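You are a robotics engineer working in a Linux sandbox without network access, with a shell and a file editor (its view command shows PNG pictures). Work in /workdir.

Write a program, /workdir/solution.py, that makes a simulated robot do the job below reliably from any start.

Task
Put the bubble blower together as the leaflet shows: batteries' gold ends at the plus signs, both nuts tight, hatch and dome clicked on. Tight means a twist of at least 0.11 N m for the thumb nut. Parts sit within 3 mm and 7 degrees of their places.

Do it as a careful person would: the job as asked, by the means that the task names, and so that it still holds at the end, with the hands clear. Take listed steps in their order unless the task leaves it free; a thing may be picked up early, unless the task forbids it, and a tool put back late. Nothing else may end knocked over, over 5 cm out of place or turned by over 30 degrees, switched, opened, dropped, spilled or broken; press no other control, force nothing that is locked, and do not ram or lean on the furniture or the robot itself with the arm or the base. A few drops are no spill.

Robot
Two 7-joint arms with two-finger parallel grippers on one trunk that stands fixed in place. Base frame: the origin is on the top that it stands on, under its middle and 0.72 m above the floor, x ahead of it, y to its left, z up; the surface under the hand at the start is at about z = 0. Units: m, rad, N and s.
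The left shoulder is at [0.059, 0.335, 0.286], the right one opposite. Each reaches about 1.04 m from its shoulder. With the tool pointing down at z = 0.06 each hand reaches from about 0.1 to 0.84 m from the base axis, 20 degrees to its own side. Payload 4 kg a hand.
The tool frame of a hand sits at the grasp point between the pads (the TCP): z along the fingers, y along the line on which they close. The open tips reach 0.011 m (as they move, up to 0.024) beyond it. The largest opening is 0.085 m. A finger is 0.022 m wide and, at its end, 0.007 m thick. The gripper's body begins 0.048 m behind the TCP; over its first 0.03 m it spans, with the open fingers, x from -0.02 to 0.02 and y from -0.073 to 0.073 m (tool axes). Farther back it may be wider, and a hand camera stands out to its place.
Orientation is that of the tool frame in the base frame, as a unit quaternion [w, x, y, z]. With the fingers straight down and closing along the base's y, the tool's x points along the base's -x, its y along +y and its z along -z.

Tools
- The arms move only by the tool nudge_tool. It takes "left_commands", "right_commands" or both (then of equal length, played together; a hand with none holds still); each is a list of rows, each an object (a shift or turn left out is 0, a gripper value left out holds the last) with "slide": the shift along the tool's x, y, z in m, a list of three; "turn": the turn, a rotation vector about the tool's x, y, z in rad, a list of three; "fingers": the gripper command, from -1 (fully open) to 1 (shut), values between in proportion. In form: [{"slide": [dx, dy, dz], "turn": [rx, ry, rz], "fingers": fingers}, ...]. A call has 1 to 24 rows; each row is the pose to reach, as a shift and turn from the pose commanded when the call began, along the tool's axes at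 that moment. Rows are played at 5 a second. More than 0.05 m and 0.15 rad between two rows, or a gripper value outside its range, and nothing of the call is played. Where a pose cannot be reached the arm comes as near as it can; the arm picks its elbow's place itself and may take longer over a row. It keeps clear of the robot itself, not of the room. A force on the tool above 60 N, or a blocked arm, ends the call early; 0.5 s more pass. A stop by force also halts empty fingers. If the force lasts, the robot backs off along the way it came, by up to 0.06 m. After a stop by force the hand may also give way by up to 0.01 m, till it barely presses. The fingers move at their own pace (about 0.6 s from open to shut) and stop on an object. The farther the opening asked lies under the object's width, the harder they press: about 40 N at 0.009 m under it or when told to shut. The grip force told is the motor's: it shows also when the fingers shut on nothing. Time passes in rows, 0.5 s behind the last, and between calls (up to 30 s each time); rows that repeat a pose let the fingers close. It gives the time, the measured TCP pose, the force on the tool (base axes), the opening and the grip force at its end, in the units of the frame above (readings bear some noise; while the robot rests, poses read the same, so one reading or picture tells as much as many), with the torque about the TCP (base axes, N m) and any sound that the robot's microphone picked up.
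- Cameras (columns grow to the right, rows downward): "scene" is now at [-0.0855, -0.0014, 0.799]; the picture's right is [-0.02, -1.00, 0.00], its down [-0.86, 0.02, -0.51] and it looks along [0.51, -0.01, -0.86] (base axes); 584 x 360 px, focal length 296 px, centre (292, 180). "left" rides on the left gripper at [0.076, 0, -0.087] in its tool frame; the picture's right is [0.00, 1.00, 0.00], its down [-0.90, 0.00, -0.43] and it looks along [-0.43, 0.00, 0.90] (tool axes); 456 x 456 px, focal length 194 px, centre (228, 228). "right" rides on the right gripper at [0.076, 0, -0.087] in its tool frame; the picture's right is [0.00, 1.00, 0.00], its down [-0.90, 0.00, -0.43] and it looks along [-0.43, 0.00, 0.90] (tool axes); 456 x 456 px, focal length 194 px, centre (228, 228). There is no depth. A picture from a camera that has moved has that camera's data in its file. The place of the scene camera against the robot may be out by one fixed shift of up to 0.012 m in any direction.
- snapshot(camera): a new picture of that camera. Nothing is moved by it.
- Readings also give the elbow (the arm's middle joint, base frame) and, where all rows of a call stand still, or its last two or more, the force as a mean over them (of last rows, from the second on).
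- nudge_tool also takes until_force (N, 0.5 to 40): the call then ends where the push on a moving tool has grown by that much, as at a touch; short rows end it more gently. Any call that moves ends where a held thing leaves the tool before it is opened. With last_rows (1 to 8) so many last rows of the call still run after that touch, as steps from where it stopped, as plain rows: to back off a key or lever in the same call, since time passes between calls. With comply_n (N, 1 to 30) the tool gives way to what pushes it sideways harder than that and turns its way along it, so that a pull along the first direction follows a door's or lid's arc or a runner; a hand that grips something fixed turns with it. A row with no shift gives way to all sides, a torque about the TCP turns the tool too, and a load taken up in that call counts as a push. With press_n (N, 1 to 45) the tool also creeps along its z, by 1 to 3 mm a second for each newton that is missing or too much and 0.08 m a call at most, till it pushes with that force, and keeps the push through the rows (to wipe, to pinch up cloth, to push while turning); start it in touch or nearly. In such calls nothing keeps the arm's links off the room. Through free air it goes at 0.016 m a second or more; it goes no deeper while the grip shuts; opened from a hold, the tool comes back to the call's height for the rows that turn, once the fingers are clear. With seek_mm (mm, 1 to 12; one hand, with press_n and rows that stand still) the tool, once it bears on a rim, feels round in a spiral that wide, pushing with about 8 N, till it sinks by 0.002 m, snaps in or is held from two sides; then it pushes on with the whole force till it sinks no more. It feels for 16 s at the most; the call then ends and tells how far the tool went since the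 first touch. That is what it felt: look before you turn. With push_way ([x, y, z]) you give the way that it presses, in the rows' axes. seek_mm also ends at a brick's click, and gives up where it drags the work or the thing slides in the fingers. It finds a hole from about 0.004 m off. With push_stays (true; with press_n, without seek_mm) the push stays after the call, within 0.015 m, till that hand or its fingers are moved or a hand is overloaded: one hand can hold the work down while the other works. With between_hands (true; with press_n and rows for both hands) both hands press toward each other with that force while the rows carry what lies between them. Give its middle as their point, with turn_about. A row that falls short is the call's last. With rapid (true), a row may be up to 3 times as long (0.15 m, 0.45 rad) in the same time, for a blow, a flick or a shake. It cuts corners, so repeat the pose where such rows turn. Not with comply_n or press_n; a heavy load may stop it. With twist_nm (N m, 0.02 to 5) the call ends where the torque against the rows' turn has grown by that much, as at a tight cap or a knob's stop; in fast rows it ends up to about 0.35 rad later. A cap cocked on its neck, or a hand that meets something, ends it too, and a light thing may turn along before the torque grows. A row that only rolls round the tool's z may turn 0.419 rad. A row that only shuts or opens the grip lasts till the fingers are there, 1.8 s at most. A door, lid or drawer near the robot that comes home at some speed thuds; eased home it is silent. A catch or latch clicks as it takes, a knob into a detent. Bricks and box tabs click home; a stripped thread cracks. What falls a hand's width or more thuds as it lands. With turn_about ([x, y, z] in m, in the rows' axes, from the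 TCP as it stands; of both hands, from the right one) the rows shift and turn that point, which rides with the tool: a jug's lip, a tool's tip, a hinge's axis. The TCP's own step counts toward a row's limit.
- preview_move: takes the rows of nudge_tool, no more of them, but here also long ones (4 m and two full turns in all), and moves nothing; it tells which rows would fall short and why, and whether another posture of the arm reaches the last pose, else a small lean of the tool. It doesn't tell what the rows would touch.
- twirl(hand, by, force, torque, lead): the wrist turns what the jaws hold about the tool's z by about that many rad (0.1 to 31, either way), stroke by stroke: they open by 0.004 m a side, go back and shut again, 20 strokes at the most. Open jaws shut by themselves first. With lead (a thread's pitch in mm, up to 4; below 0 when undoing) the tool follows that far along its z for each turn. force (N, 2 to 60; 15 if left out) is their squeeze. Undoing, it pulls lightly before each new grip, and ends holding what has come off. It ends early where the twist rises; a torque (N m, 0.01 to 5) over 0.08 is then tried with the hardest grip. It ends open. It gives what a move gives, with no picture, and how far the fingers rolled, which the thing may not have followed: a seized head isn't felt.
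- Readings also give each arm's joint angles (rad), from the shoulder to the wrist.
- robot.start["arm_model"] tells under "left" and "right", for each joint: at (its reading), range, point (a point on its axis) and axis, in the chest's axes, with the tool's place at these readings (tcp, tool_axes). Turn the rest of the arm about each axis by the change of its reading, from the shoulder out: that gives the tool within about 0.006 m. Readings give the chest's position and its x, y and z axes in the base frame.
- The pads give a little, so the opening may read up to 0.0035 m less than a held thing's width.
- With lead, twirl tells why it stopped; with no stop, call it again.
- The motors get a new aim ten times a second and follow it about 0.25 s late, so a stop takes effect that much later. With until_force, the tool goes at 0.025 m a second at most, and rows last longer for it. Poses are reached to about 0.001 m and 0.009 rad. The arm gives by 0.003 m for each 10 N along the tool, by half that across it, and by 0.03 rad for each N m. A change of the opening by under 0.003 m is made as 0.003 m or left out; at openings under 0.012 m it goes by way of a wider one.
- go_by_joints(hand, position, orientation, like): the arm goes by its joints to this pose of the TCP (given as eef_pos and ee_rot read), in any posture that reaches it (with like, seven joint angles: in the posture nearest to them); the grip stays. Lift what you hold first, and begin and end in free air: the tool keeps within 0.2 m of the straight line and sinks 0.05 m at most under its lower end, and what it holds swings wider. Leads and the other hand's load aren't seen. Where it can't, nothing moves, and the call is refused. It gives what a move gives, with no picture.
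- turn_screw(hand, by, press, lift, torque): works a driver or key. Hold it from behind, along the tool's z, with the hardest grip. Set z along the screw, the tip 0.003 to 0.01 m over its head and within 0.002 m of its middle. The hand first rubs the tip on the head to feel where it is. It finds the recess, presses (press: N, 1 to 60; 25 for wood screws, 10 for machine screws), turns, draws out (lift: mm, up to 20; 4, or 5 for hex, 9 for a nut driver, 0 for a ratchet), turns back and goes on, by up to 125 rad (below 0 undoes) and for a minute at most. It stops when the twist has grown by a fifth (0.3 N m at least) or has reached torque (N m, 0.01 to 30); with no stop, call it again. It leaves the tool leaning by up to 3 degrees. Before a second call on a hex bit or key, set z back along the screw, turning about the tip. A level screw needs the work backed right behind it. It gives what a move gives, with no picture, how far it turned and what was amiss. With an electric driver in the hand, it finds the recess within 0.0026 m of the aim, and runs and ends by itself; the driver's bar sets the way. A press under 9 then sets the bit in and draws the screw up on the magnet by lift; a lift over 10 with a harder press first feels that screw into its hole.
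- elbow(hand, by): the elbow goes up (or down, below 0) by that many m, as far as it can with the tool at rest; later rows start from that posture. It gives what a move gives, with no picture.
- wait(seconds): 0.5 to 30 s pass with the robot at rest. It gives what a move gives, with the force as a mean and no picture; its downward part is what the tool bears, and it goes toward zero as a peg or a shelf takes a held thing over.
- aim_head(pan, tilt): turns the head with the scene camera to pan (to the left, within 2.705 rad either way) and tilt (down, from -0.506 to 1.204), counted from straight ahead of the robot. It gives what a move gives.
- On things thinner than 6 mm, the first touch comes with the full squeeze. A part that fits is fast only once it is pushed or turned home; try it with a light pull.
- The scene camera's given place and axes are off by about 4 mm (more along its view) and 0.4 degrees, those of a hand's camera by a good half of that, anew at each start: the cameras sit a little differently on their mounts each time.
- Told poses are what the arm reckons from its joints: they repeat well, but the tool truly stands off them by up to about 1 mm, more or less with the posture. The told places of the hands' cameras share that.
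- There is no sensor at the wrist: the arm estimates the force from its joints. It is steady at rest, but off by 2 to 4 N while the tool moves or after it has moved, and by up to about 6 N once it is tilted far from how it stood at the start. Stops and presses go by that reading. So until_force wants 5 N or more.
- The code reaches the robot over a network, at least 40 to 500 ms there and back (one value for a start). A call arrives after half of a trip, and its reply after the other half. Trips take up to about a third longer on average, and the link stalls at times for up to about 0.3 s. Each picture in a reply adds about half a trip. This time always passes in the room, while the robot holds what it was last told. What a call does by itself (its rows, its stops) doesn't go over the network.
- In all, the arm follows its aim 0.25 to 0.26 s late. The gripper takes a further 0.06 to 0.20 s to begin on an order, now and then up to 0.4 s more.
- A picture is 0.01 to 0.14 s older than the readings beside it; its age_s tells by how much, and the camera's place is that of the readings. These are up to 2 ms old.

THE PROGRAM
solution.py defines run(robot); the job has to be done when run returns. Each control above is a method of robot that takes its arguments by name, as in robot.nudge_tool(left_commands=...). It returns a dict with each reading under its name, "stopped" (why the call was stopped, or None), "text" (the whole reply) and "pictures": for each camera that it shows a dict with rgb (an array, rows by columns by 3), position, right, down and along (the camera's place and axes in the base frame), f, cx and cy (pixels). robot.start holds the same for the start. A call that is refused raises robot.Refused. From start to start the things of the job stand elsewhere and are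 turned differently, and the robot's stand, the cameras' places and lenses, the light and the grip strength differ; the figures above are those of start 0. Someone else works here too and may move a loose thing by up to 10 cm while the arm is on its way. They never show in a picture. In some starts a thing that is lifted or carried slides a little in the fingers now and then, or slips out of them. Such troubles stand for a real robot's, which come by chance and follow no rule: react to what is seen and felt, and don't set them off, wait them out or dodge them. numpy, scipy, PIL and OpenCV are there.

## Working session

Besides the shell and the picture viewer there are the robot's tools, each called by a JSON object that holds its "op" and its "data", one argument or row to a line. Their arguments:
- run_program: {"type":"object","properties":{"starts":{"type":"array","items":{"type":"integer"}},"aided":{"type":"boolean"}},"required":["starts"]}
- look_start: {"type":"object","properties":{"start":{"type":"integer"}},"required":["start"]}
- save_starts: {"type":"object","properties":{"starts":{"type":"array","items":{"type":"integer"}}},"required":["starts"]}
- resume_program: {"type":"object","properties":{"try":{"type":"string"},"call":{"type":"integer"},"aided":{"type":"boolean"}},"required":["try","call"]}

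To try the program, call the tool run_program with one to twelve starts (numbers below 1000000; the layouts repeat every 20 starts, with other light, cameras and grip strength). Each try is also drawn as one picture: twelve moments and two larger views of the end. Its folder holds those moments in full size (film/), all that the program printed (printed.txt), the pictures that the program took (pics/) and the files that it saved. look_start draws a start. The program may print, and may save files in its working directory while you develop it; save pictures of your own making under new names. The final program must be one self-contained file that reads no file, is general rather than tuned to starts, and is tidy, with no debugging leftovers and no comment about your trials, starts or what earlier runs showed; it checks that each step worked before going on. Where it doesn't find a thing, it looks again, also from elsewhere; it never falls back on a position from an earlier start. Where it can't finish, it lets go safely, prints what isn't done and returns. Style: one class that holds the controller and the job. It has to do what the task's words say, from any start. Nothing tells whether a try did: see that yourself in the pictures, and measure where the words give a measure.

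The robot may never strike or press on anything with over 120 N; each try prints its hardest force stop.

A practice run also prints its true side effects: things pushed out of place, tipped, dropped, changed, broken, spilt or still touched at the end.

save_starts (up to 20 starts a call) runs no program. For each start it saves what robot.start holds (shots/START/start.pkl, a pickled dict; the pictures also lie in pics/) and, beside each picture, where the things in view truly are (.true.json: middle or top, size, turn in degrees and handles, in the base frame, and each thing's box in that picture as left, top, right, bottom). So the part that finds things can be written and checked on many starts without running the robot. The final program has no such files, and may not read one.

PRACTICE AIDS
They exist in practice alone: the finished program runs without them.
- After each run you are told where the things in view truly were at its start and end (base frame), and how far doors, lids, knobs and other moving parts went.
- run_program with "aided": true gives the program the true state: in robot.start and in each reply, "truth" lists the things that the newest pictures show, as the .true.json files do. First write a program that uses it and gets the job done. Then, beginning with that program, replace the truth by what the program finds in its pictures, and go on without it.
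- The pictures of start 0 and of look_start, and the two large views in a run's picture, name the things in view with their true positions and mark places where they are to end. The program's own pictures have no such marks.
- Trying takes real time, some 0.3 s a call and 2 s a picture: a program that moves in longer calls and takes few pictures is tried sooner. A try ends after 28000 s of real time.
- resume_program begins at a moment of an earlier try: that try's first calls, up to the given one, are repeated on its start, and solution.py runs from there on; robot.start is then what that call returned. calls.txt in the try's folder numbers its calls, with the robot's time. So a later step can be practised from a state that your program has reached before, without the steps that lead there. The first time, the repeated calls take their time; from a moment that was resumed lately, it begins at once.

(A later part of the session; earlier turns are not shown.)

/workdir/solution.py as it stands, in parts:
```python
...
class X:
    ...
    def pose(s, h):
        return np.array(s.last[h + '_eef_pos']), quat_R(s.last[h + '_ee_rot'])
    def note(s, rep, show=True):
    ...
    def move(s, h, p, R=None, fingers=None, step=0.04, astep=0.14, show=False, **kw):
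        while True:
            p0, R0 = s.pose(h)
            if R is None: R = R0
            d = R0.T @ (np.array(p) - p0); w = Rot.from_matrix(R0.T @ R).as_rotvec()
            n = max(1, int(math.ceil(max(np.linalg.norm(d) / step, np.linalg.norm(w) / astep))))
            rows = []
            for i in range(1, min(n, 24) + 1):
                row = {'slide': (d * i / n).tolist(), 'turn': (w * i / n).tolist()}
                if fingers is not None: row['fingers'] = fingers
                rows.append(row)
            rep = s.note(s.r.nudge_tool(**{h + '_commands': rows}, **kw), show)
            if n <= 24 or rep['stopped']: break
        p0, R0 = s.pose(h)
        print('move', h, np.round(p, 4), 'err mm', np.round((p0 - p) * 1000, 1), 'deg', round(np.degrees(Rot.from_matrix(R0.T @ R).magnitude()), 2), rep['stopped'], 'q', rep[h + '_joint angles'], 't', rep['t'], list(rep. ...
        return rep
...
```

View /workdir/pics/leaf0.png

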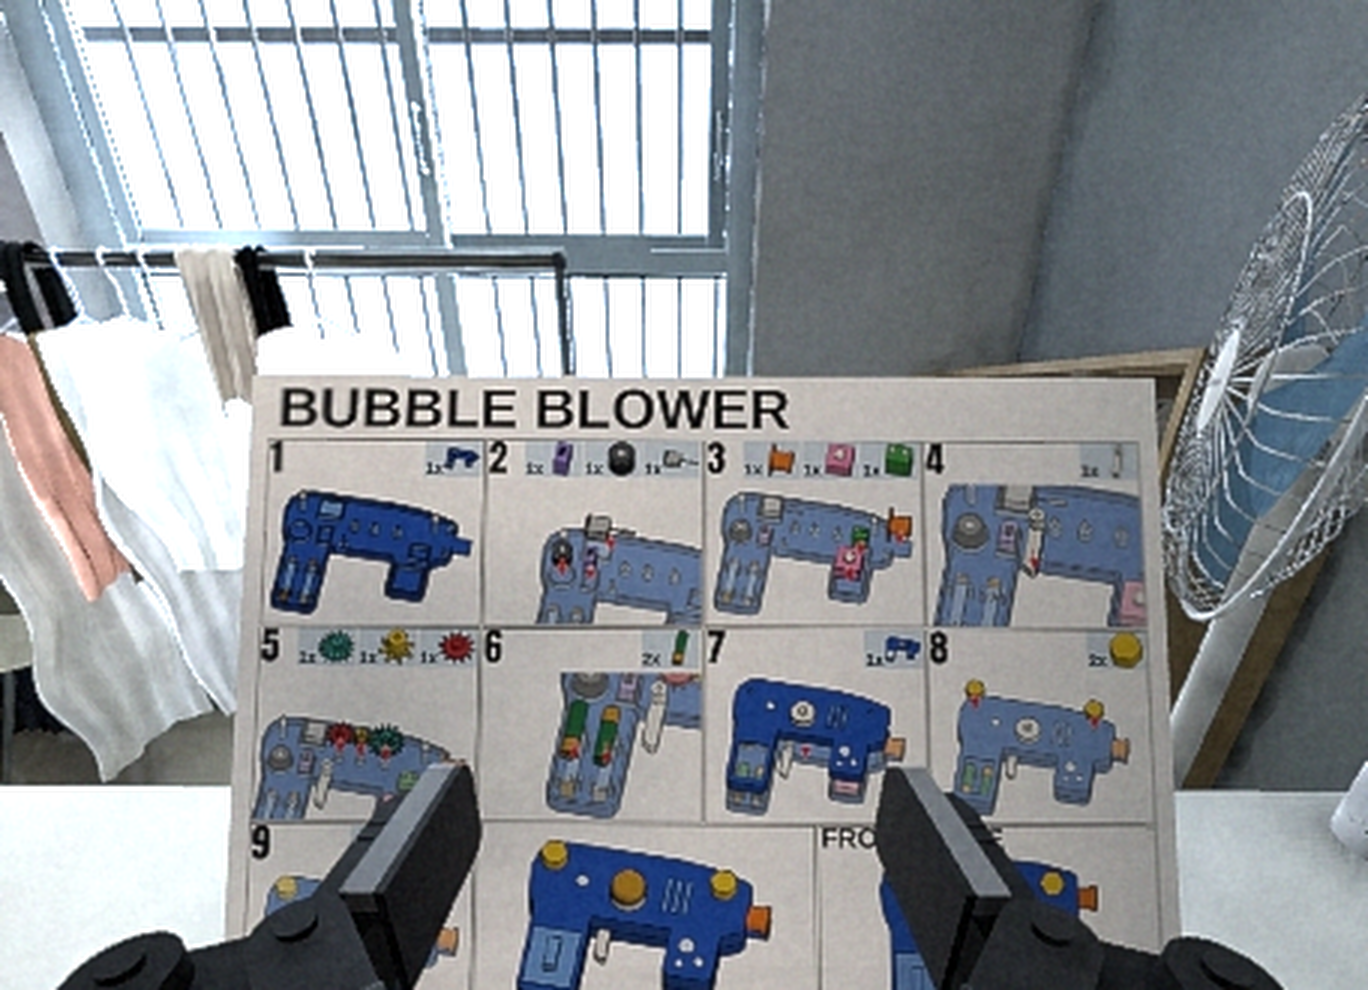

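View /workdir/pics/leaf1.png

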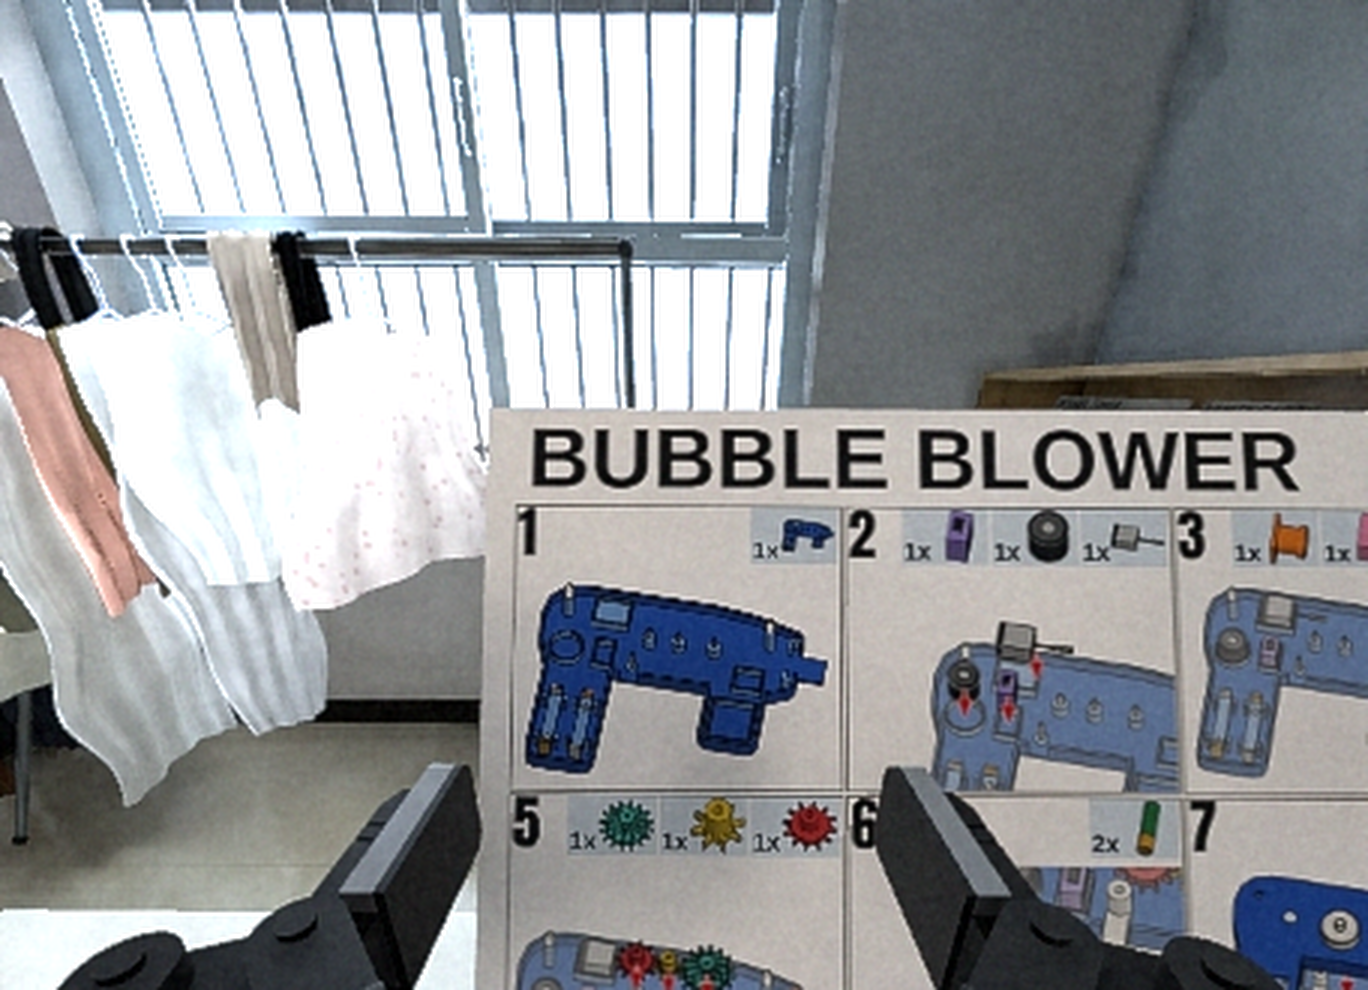

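View /workdir/pics/leaf3.png

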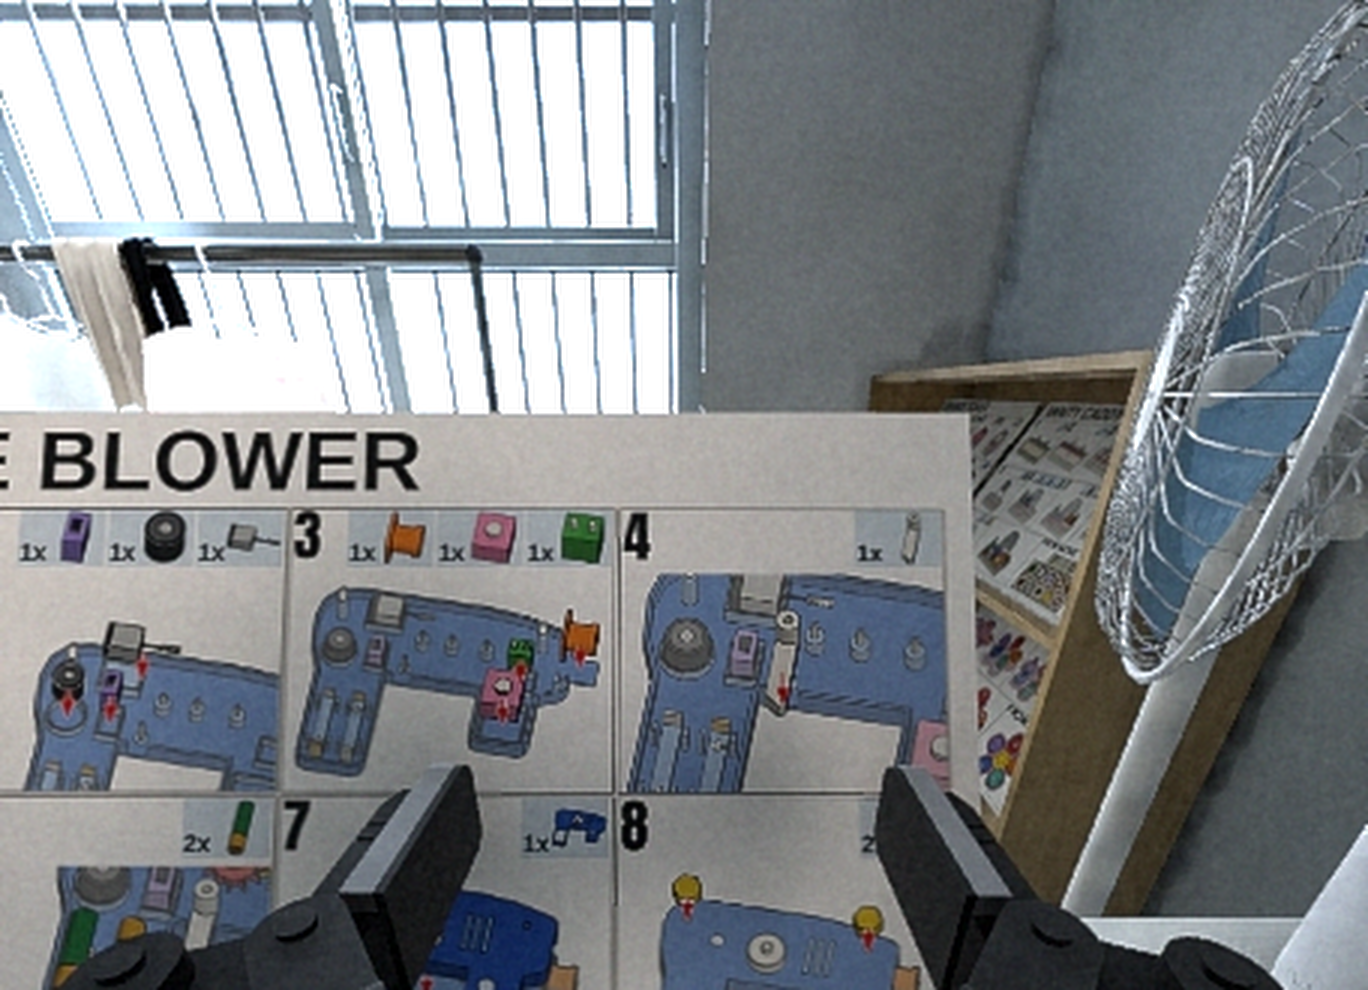

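View /workdir/pics/leaf6.png

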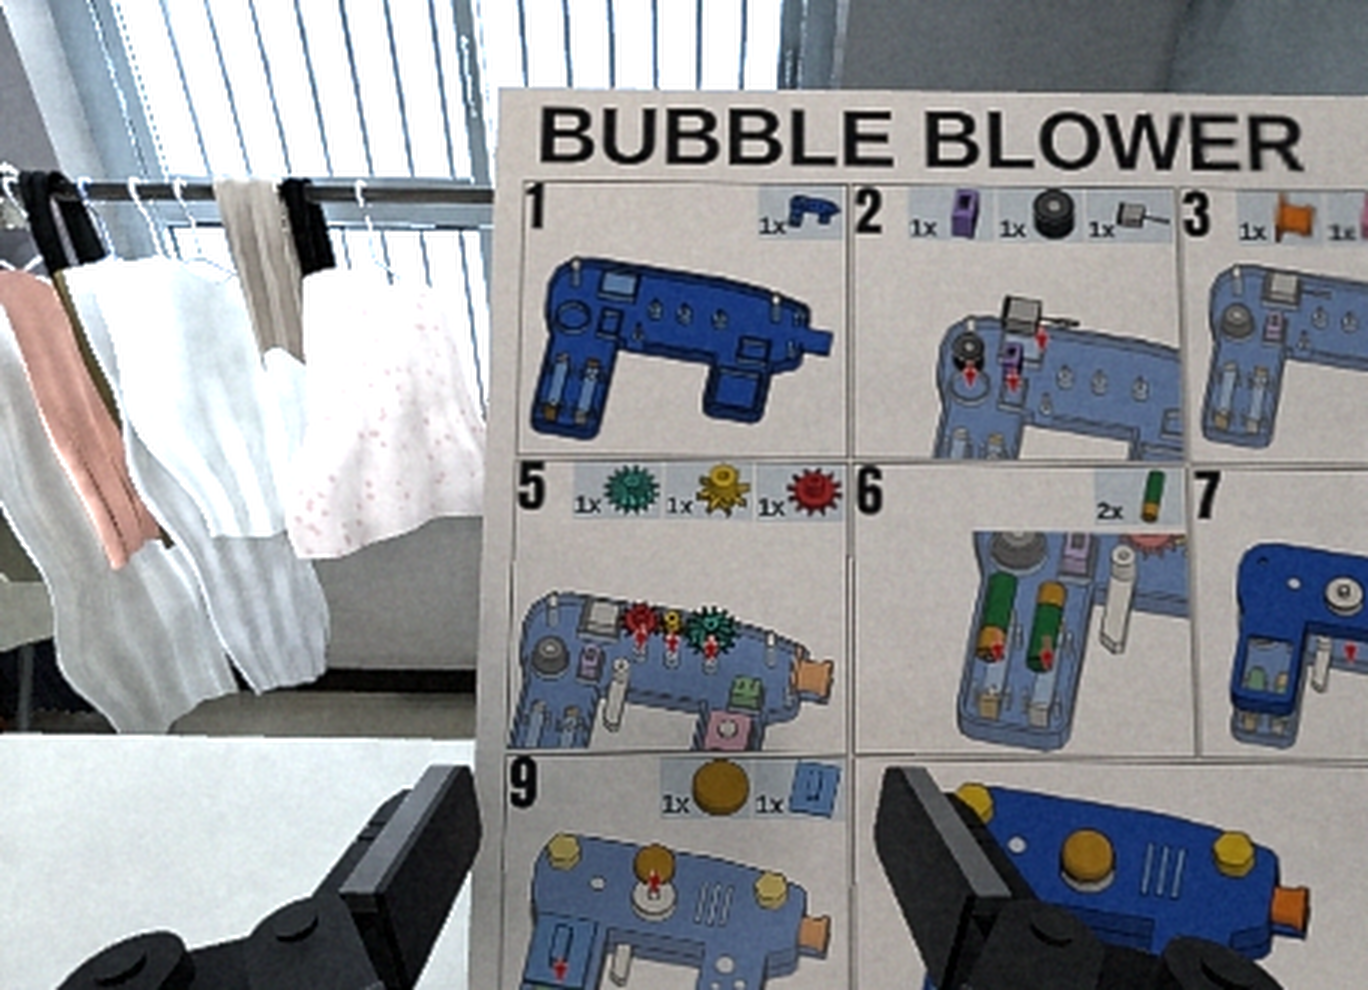

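View /workdir/pics/leaf4.png

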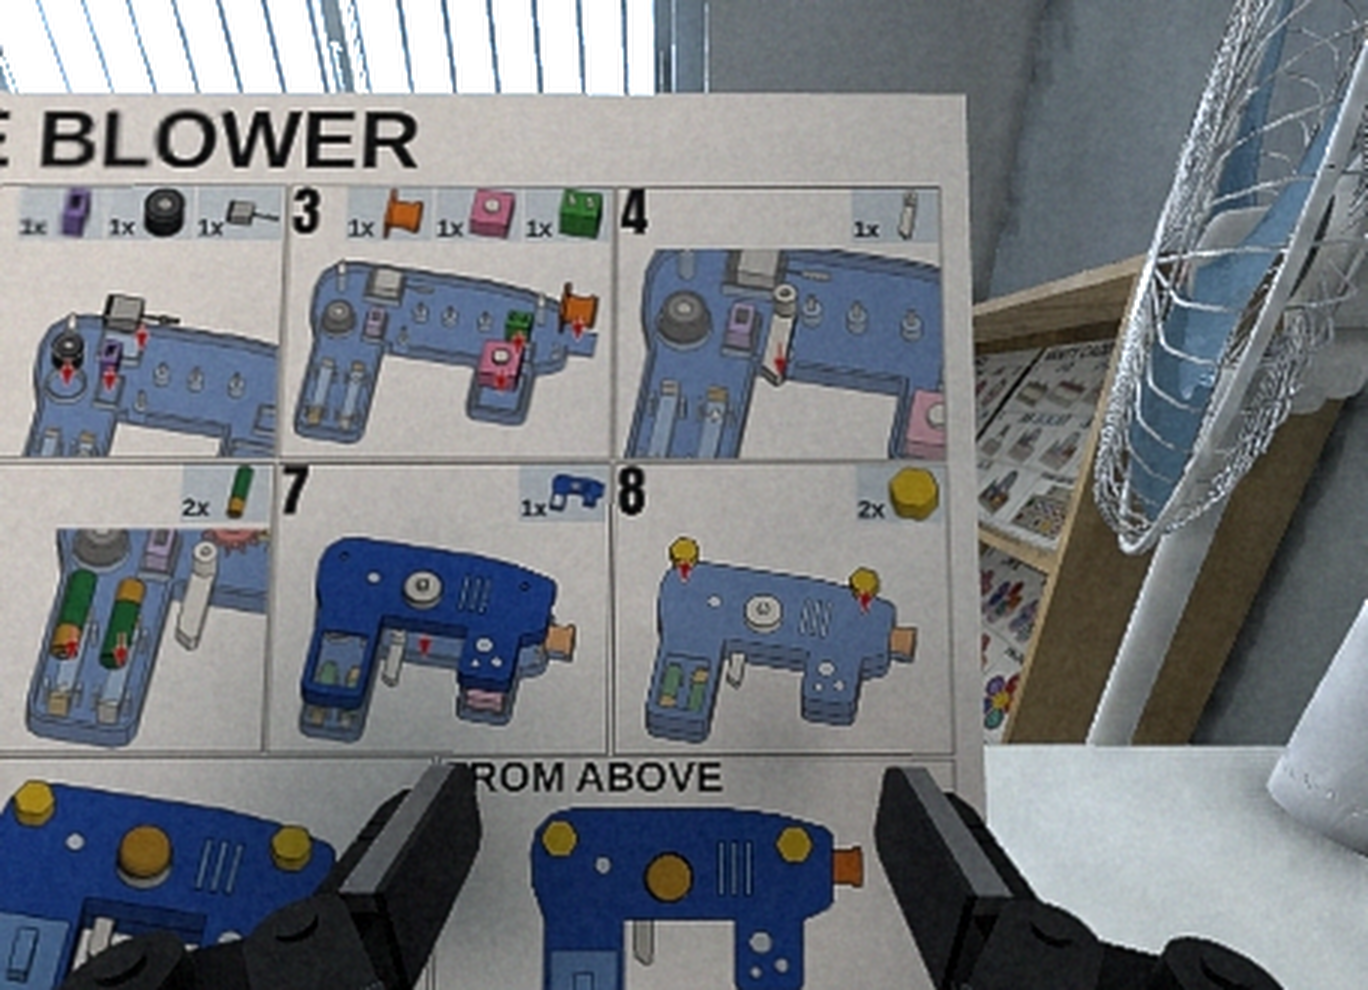

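```bash
cd /workdir
cat > dev/base.py <<'EOF'
import math, pickle, os, time
import numpy as np
import cv2
from scipy.spatial.transform import Rotation as Rot

def quat_R(q):
    return Rot.from_quat([q[1], q[2], q[3], q[0]]).as_matrix()
def R_quat(R):
    q = Rot.from_matrix(R).as_quat()
    return [float(q[3]), float(q[0]), float(q[1]), float(q[2])]
def Rv(v):
    return cv2.Rodrigues(np.asarray(v, float))[0]
def Rlog(R):
    return Rot.from_matrix(R).as_rotvec()
def Rz(a):
    return Rv([0, 0, a])
DOWN = np.diag([-1., 1., -1.])
CAM_P = np.array([0.076, 0, -0.087])
CAM_R = np.array([[0, 1, 0], [-0.902, 0, -0.4317], [-0.4317, 0, 0.902]]).T

class Kin:
    def __init__(s, m, chest):
        s.q0 = np.array(m['at']); s.pt = np.array(m['point']) + chest; s.ax = np.array(m['axis'])
        s.ax /= np.linalg.norm(s.ax, axis=1)[:, None]
        s.tcp = np.array(m['tcp']) + chest; s.R0 = np.array(m['tool_axes']).T; s.rng = np.array(m['range'])
    def fk(s, q):
        R = np.eye(3); t = np.zeros(3); P = []; A = []
        for i in range(7):
            P.append(R @ s.pt[i] + t); A.append(R @ s.ax[i])
            Ri = Rv(s.ax[i] * (q[i] - s.q0[i]))
            t = R @ (s.pt[i] - Ri @ s.pt[i]) + t; R = R @ Ri
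        return R @ s.tcp + t, R @ s.R0, np.array(P), np.array(A)
    def ik(s, q, p, R, it=30):
        q = np.array(q, float)
        for _ in range(it):
            p0, R0, P, A = s.fk(q)
            e = np.r_[p - p0, 0.3 * Rlog(R @ R0.T)]
            if np.linalg.norm(e) < 2e-4: break
            J = np.vstack([np.cross(A, p0 - P).T, 0.3 * A.T])
            dq = J.T @ np.linalg.solve(J @ J.T + 2e-4 * np.eye(6), e)
            q += dq * min(1, 0.3 / np.abs(dq).max())
            q[:6] = np.clip(q[:6], s.rng[:6, 0], s.rng[:6, 1])
        return q, np.linalg.norm(e)

def swing_twist(R0, R1):
    z0, z1 = R0[:, 2], R1[:, 2]
    c = np.cross(z0, z1); n = np.linalg.norm(c)
    sw = c / n * math.atan2(n, z0 @ z1) if n > 1e-9 else np.zeros(3)
    M = (Rv(sw) @ R0).T @ R1
    return sw, math.atan2(M[1, 0], M[0, 0])

class X:
    def __init__(s, robot):
        s.r = robot; s.last = robot.start; s.n = 0
        if 'arm_model' in robot.start:
            s.kin = {h: Kin(robot.start['arm_model'][h], np.array(robot.start['chest position'])) for h in ('left', 'right')}
        s.shots = []
    def pose(s, h):
        return np.array(s.last[h + '_eef_pos']), quat_R(s.last[h + '_ee_rot'])
    def note(s, rep, show=False):
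        s.last = rep
        if show:
            print(rep['text'][:1500].replace('\n', ' | '))
        return rep
    def predict(s, h, p, R):
        p0, R0 = s.pose(h); q = np.array(s.last[h + '_joint angles'])
        sw, tw = swing_twist(R0, R)
        for f in np.linspace(0, 1, 7)[1:]:
            q, e = s.kin[h].ik(q, p0 + f * (p - p0), Rv(sw * f) @ R0 @ Rz(tw * f))
        sg = np.sign(s.kin[h].fk(q)[3][6] @ R[:, 2])
        if abs(q[6]) > math.pi:
            d = -np.sign(q[6]) * 2 * math.pi
            q[6] += d; tw += d * sg
        return q, e, sw, tw
    def move(s, h, p, R=None, fingers=None, step=0.045, astep=0.145, show=False, **kw):
        p = np.array(p, float)
        p0, R0 = s.pose(h)
        if R is None: R = R0
        q, e, sw, tw = s.predict(h, p, R)
        n = max(1, int(math.ceil(max(np.linalg.norm(p - p0) / step, (np.linalg.norm(sw) + abs(tw)) / astep))))
        poses = [(p0 + (p - p0) * i / n, Rv(sw * i / n) @ R0 @ Rz(tw * i / n)) for i in range(1, n + 1)]
        pc, Rc = p0, R0
        while poses:
            part, poses = poses[:20], poses[20:]
            rows = []
            for pi, Ri in part:
                row = {'slide': (Rc.T @ (pi - pc)).tolist(), 'turn': Rlog(Rc.T @ Ri).tolist()}
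                if fingers is not None: row['fingers'] = fingers
                rows.append(row)
            rep = s.note(s.r.nudge_tool(**{h + '_commands': rows}, **kw), show)
            pc, Rc = part[-1]
            if rep['stopped']: break
        p0, R0 = s.pose(h)
        print('move', h, np.round(p, 4), 'err mm', np.round((p0 - p) * 1000, 1), 'deg', round(np.degrees(Rot.from_matrix(R0.T @ R).magnitude()), 2), rep['stopped'], 'q', rep[h + '_joint angles'], 'pred', np.round(q, 2), round(e, 4), 't', rep['t'])
        return rep
    def snap(s, cam, name):
        rep = s.r.snapshot(camera=cam)
        pic = rep['pictures'][cam]
        s.shots.append((name, cam, rep))
        return pic
    def save(s):
        pickle.dump(s.shots, open('shots.pkl', 'wb'))
    def cam_pose(s, eye, target, up=(0, 0, 1)):
        a = np.array(target, float) - eye; a /= np.linalg.norm(a)
        r = np.cross(a, up); r /= np.linalg.norm(r)
        d = np.cross(a, r)
        R = np.column_stack([r, d, a]) @ CAM_R.T
        u, _, vt = np.linalg.svd(R); R = u @ vt
        return np.array(eye) - R @ CAM_P, R
    def view(s, h, target, yaw, tilt, height, ahead, name):
        """camera `height` over target and `ahead` behind it, looking along yaw; tool tilted by tilt."""
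        R = Rz(yaw) @ Rv([0, -tilt, 0]) @ DOWN
        eye = np.array(target, float) + Rz(yaw) @ [-ahead, 0, height]
        p = eye - R @ CAM_P
        q, e, _, _ = s.predict(h, p, R)
        if e > 0.002 or abs(q[6]) > 2.95:
            print('skip', name, e, q); return
        s.move(h, p, R, fingers=-1)
        s.snap(h, name)
EOF
cat dev/base.py > solution.py; cat >> solution.py <<'EOF'

def run(robot):
    x = X(robot)
    x.move('right', [0.3, -0.38, 0.42], Rz(0.5) @ DOWN, show=True)
    h = 'left'
    c = np.array([0.512, 0.046, 0.015])
    k = 0
    for yaw in (0, -0.8, -1.57, -2.4, 3.14, 2.4, 1.57):
        x.view(h, c, yaw, 0.0, 0.2, 0.03, f'all{k}'); k += 1
    for yaw in (1.57, 3.14, -1.57, -0.1):
        for (dx, dy) in [(0.075, 0.04), (0.08, -0.04), (0.0, -0.04), (-0.075, -0.04), (-0.06, 0.03)]:
            x.view(h, c + [dx, dy, 0], yaw, 0.2, 0.125, 0.025, f'b{k}'); k += 1
    x.save()
EOF
```

```text
(no output)
```

{"op": "run_program", "data": {
  "starts": [1],
  "aided": true
}}

```text
start 1: the program ran to its end; ended at 56 s after 47 calls; force stops 0; side effects: none; picture: runs/003_start1/film.png
truly, at the start (base frame, m): bubble blower body middle [0.512, 0.046, 0.029], turned -180.0 degrees; toy motor middle [0.314, -0.151, 0.014], turned 30.0 degrees; soap pump middle [0.196, 0.07, 0.02], turned -14.0 degrees; toy speaker middle [0.26, 0.02, 0.017], turned 80.0 degrees; soap tank middle [0.304, 0.016, 0.02], turned 92.0 degrees; toy trigger middle [0.114, 0.208, 0.013], turned -178.0 degrees; large gear middle [0.34, 0.197, 0.009], turned -169.0 degrees; small gear middle [0.172, 0.192, 0.009], turned -41.0 degrees; bubble blower cover middle [0.837, 0.1, 0.026], turned -147.0 degrees; fan wheel middle [0.25, 0.198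, 0.009], turned 175.0 degrees; bubble nozzle middle [0.217, -0.126, 0.02], turned -170.0 degrees; battery middle [0.84, -0.086, 0.013], turned -180.0 degrees; toy switch middle [0.128, 0.058, 0.019], turned -89.0 degrees; battery middle [0.755, -0.086, 0.013], turned -180.0 degrees; thumb nut middle [0.321, -0.075, 0.014], turned 4.0 degrees; thumb nut middle [0.247, -0.183, 0.014], turned 177.0 degrees
truly, at the end (base frame, m): bubble blower body middle [0.512, 0.046, 0.029], turned -180.0 degrees; toy motor middle [0.314, -0.151, 0.014], turned 30.0 degrees; soap pump middle [0.196, 0.07, 0.02], turned -14.0 degrees; toy speaker middle [0.26, 0.02, 0.017], turned 80.0 degrees; soap tank middle [0.304, 0.016, 0.02], turned 92.0 degrees; toy trigger middle [0.114, 0.208, 0.013], turned -178.0 degrees; large gear middle [0.34, 0.197, 0.009], turned -169.0 degrees; small gear middle [0.172, 0.192, 0.009], turned -41.0 degrees; bubble blower cover middle [0.837, 0.1, 0.026], turned -147.0 degrees; fan wheel middle [0.25, 0.198, 0.009], turned 175.0 degrees; bubble nozzle middle [0.217, -0.126, 0.02], turned -170.0 degrees; battery middle [0.84, -0.086, 0.013], turned -180.0 degrees; toy switch middle [0.128, 0.058, 0.019], turned -89.0 degrees; battery middle [0.755, -0.086, 0.013], turned -180.0 degrees; thumb nut middle [0.321, -0.075, 0.014], turned 4.0 degrees; thumb nut middle [0.247, -0.183, 0.014], turned 177.0 degrees
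0.71 -0.34  1.76  0.5   0.89  0.6 ] 0.0002 t 39.0
move left [0.5202 0.0861 0.0698] err mm [ 1.  -0.6  0.4] deg 0.47 None q [0.393, 0.871, -0.082, 1.326, -0.021, 1.122, -0.445] pred [ 0.4   0.87 -0.07  1.33 -0.04  1.13 -0.43] 0.0 t 42.3
move left [0.5252 0.0061 0.0698] err mm [-0.3  0.5 -0.9] deg 0.22 None q [0.511, 0.965, -0.084, 1.121, -0.038, 1.23, -0.545] pred [ 0.51  0.96 -0.09  1.12 -0.04  1.23 -0.55] 0.0 t 43.6
move left [0.4452 0.0061 0.0698] err mm [-0.4  0.4  0.7] deg 0.28 None q [0.572, 0.826, -0.096, 1.429, -0.052, 1.051, -0.611] pred [ 0.57  0.83 -0.1   1.43 -0.05  1.05 -0.61] 0.0 t 44.7
move left [0.3702 0.0061 0.0698] err mm [-0.4 -0.5  0.1] deg 0.26 None q [0.641, 0.724, -0.115, 1.667, -0.075, 0.901, -0.679] pred [ 0.64  0.73 -0.11  1.66 -0.07  0.91 -0.68] 0.0 t 45.8
move left [0.3852 0.0761 0.0698] err mm [ 0.3  0.6 -0.2] deg 0.58 None q [0.499, 0.677, -0.11, 1.777, -0.065, 0.855, -0.552] pred [ 0.51  0.68 -0.11  1.77 -0.06  0.86 -0.55] 0.0 t 46.9
move left [0.5871 0.0192 0.0698] err mm [ 0.4 -1.1 -0.9] deg 0.45 None q [0.581, 0.895, 0.269, 1.293, -0.483, 0.948, -1.703] pred [ 0.58  0.89  0.27  1.31 -0.49  0.94 -1.7 ] 0.0 t 50.2
move left [ 0.5921 -0.0608  0.0698] err mm [ 0.  -0.2  1.3] deg 0.23 None q [0.681, 0.983, 0.29, 1.089, -0.482, 1.038, -1.866] pred [ 0.68  0.98  0.29  1.1  -0.48  1.03 -1.86] 0.0 t 52.1
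move left [ 0.5121 -0.0608  0.0698] err mm [-0.7  0.1 -1. ] deg 0.21 None q [0.778, 0.845, 0.271, 1.414, -0.499, 0.845, -1.857] pred [ 0.78  0.84  0.27  1.41 -0.5   0.85 -1.86] 0.0 t 54.0
move left [ 0.4371 -0.0608  0.0698] err mm [0.5 0.3 0.4] deg 0.4 None q [0.874, 0.738, 0.257, 1.648, -0.515, 0.705, -1.876] pred [ 0.88  0.74  0.26  1.65 -0.51  0.71 -1.88] 0.0 t 55.1
move left [0.4521 0.0092 0.0698] err mm [ 0.3 -0.3  0.2] deg 0.32 None q [0.735, 0.689, 0.234, 1.752, -0.525, 0.675, -1.728] pred [ 0.73  0.69  0.23  1.76 -0.52  0.67 -1.73] 0.0002 t 56.4
skip b22 4.940153421289657e-05 [ 0.79983374  0.98517633  0.7595943   1.30567556 -0.72542     0.91876441
 -2.99179841]
skip b23 8.200635820580673e-05 [ 0.86689636  1.07151314  0.78027527  1.09819675 -0.70652252  1.02630764
  3.09894881]
skip b24 4.287726717065904e-05 [ 1.02755402  0.95025826  0.79091671  1.41751306 -0.71766157  0.87378781
  3.13996091]
skip b25 4.039511577419851e-05 [ 1.1769687   0.85512014  0.80374453  1.65644367 -0.72751477  0.75438472
  3.13777565]
skip b26 3.521771963263851e-05 [ 1.04950913  0.79604493  0.77166934  1.76562996 -0.74906994  0.68132931
 -2.96483176]
```

```bash
cd /workdir; python3 -c "
import pickle, numpy as np, cv2
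S=pickle.load(open('runs/003_start1/shots.pkl','rb'))
print([s[0] for s in S]); print(S[3][2].keys()); print(S[3][2]['truth'])
def up(i,g=1.8,k=3): 
    i=(255*np.clip(i/255.*g,0,1)**0.8).astype(np.uint8)
    return cv2.resize(i[:,:,::-1],None,fx=k,fy=k,interpolation=cv2.INTER_LANCZOS4)
for n,c,r in S: cv2.imwrite(f'pics/{n}.png',up(r['pictures'][c]['rgb'][:330]))
"

```

```text
['all0', 'all1', 'all2', 'all3', 'all4', 'all5', 'all6', 'b7', 'b8', 'b9', 'b10', 'b11', 'b12', 'b13', 'b14', 'b15', 'b16', 'b17', 'b18', 'b19', 'b20', 'b21']
dict_keys(['stopped', 'text', 'taken', 'truth', 'pictures'])
[{'name': 'bubble blower body', 'centre': [0.512, 0.046, 0.029], 'size': [0.242, 0.174, 0.046], 'yaw': -180.0, 'tilt': 0, 'foot_top_z': [0.006, 0.052]}, {'name': 'toy motor', 'centre': [0.314, -0.151, 0.014], 'size': [0.055, 0.02, 0.016], 'yaw': 30.0, 'tilt': 0, 'foot_top_z': [0.006, 0.022]}, {'name': 'soap pump', 'centre': [0.196, 0.07, 0.02], 'size': [0.02, 0.016, 0.027], 'yaw': -14.0, 'tilt': 0, 'foot_top_z': [0.006, 0.033]}, {'name': 'toy speaker', 'centre': [0.26, 0.02, 0.017], 'size': [0.024, 0.024, 0.021], 'yaw': 80.0, 'tilt': 0, 'foot_top_z': [0.006, 0.027]}, {'name': 'soap tank', 'centre': [0.304, 0.016, 0.02], 'size': [0.032, 0.034, 0.027], 'yaw': 92.0, 'tilt': 0, 'foot_top_z': [0.006, 0.033]}, {'name': 'toy trigger', 'centre': [0.114, 0.208, 0.013], 'size': [0.013, 0.052, 0.025], 'yaw': -178.0, 'tilt': 0, 'foot_top_z': [0.0, 0.025]}, {'name': 'large gear', 'centre': [0.34, 0.197, 0.009], 'size': [0.034, 0.034, 0.017], 'yaw': -169.0, 'tilt': 0, 'foot_top_z': [0.0, 0.017]}, {'name': 'small gear', 'centre': [0.172, 0.192, 0.009], 'size': [0.023, 0.023, 0.017], 'yaw': -41.0, 'tilt': 0, 'foot_top_z': [0.0, 0.017]}, {'name': 'bubble blower cover', 'centre': [0.837, 0.1, 0.026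], 'size': [0.221, 0.174, 0.04], 'yaw': -147.0, 'tilt': 0, 'foot_top_z': [0.006, 0.046]}, {'name': 'fan wheel', 'centre': [0.25, 0.198, 0.009], 'size': [0.044, 0.044, 0.017], 'yaw': 175.0, 'tilt': 0, 'foot_top_z': [0.0, 0.017]}, {'name': 'bubble nozzle', 'centre': [0.217, -0.126, 0.02], 'size': [0.028, 0.036, 0.028], 'yaw': -170.0, 'tilt': 0, 'foot_top_z': [0.006, 0.034]}, {'name': 'battery', 'centre': [0.84, -0.086, 0.013], 'size': [0.05, 0.014, 0.014], 'yaw': -180.0, 'tilt': 9, 'foot_top_z': [0.005, 0.021]}, {'name': 'toy switch', 'centre': [0.128, 0.058, 0.019], 'size': [0.012, 0.02, 0.025], 'yaw': -89.0, 'tilt': 0, 'foot_top_z': [0.006, 0.031]}, {'name': 'battery', 'centre': [0.755, -0.086, 0.013], 'size': [0.05, 0.014, 0.014], 'yaw': -180.0, 'tilt': 9, 'foot_top_z': [0.005, 0.021]}, {'name': 'thumb nut', 'centre': [0.321, -0.075, 0.014], 'size': [0.027, 0.027, 0.015], 'yaw': 4.0, 'tilt': 0, 'foot_top_z': [0.006, 0.021]}, {'name': 'thumb nut', 'centre': [0.247, -0.183, 0.014], 'size': [0.027, 0.027, 0.015], 'yaw': 177.0, 'tilt': 0, 'foot_top_z': [0.006, 0.021]}]
```

View /workdir/pics/all3.png

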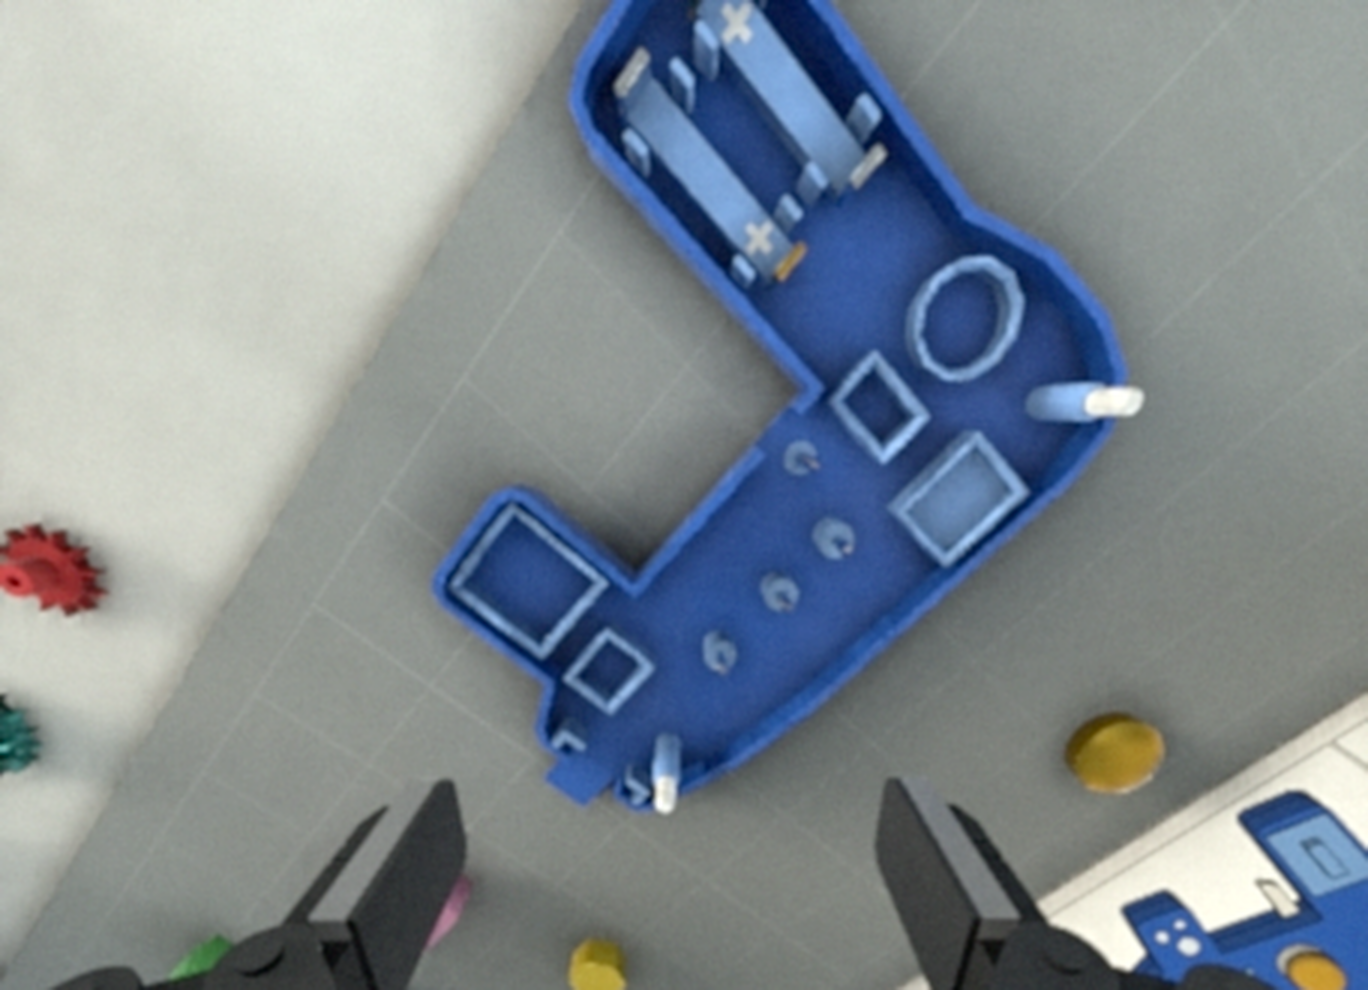

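View /workdir/pics/b8.png

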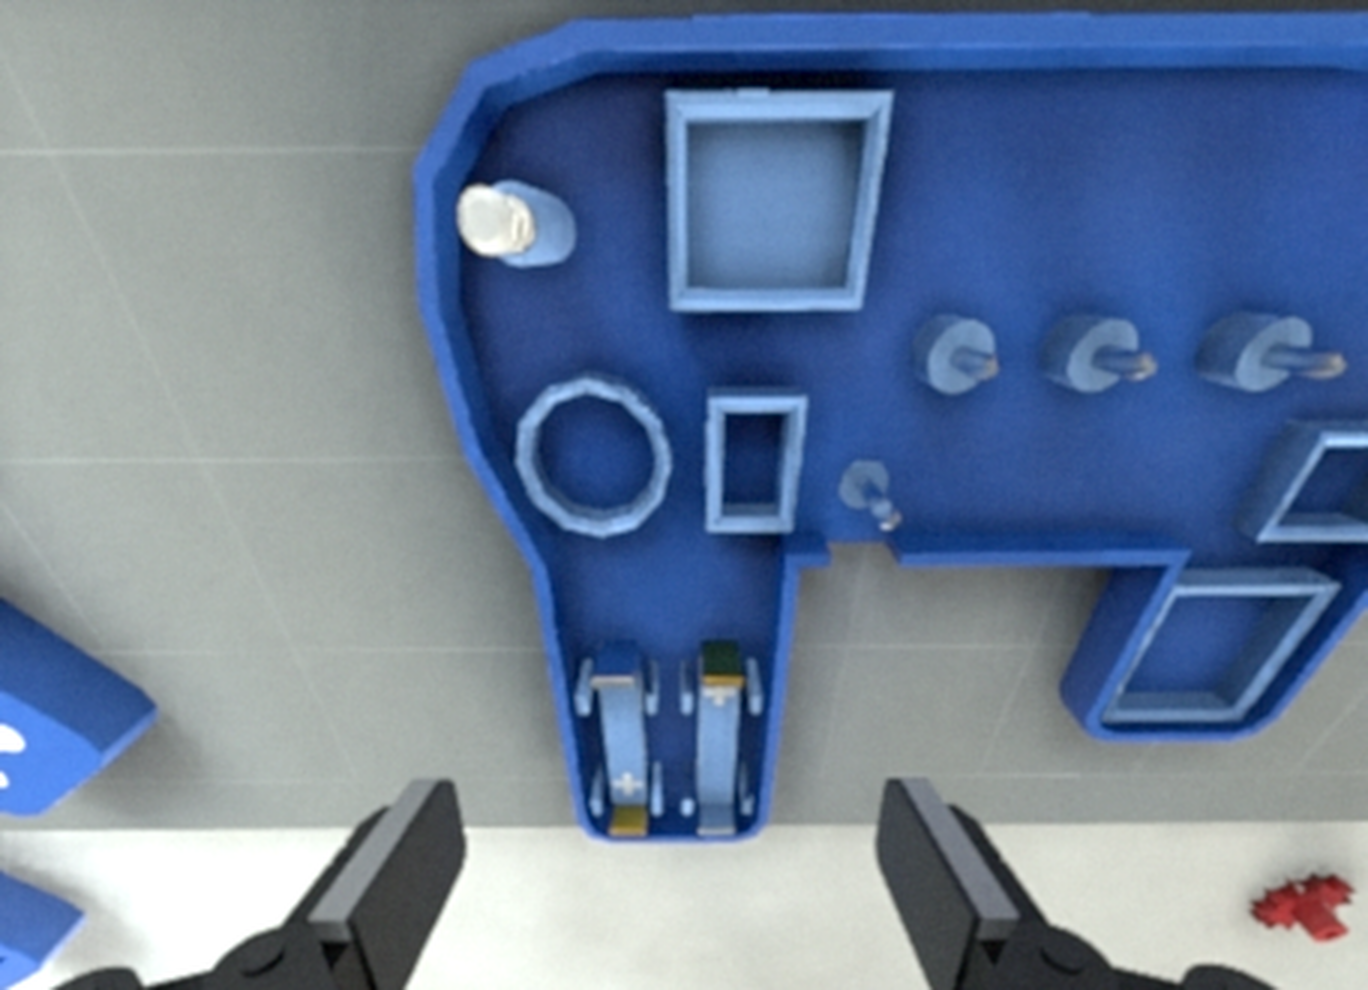

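```bash
cd /workdir; cat dev/base.py > solution.py; cat >> solution.py <<'EOF'

def run(robot):
    x = X(robot)
    x.move('right', [0.3, -0.38, 0.42], Rz(0.5) @ DOWN)
    h = 'left'
    T = {t['name']: t for t in robot.start['truth']}
    c = np.array([0.576, 0.087, 0.015]); B = Rz(math.radians(63))
    k = 0
    for yaw in (-0.8, -1.9, 3.14, 2.0, 1.0):
        x.view(h, c, yaw, 0.0, 0.2, 0.03, f'all{k}'); k += 1
    for yaw in (1.1, 2.67, -2.04, -0.9):
        for (dx, dy) in [(-0.075, -0.04), (-0.08, 0.04), (0.0, 0.04), (0.085, 0.04), (0.06, -0.03)]:
            x.view(h, c + B @ [dx, dy, 0], yaw, 0.2, 0.125, 0.025, f'b{k}'); k += 1
    parts = {'lgear': (0.403, 0.073), 'tank': (0.348, 0.182), 'speaker': (0.231, 0.184), 'sgear': (0.175, 0.204), 'trigger': (0.135, 0.047), 'pump': (0.201, 0.012), 'fan': (0.26, 0.014), 'hatch': (0.172, -0.063), 'nut': (0.287, -0.119), 'switch': (0.081, 0.09)}
    for yaw in (-1.0, -2.2, 2.9, 1.8):
        for n, p in parts.items():
            if n in ('nut', 'hatch') and yaw == 1.8: continue
            if n == 'switch' and yaw != -2.2: continue
            x.view(h, [p[0], p[1], 0.015], yaw, 0.15, 0.11, 0.04, f'{n}{k}'); k += 1
        x.move(h, [0.35, 0.15, 0.1])
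    x.save()
EOF
```

```text
(no output)
```

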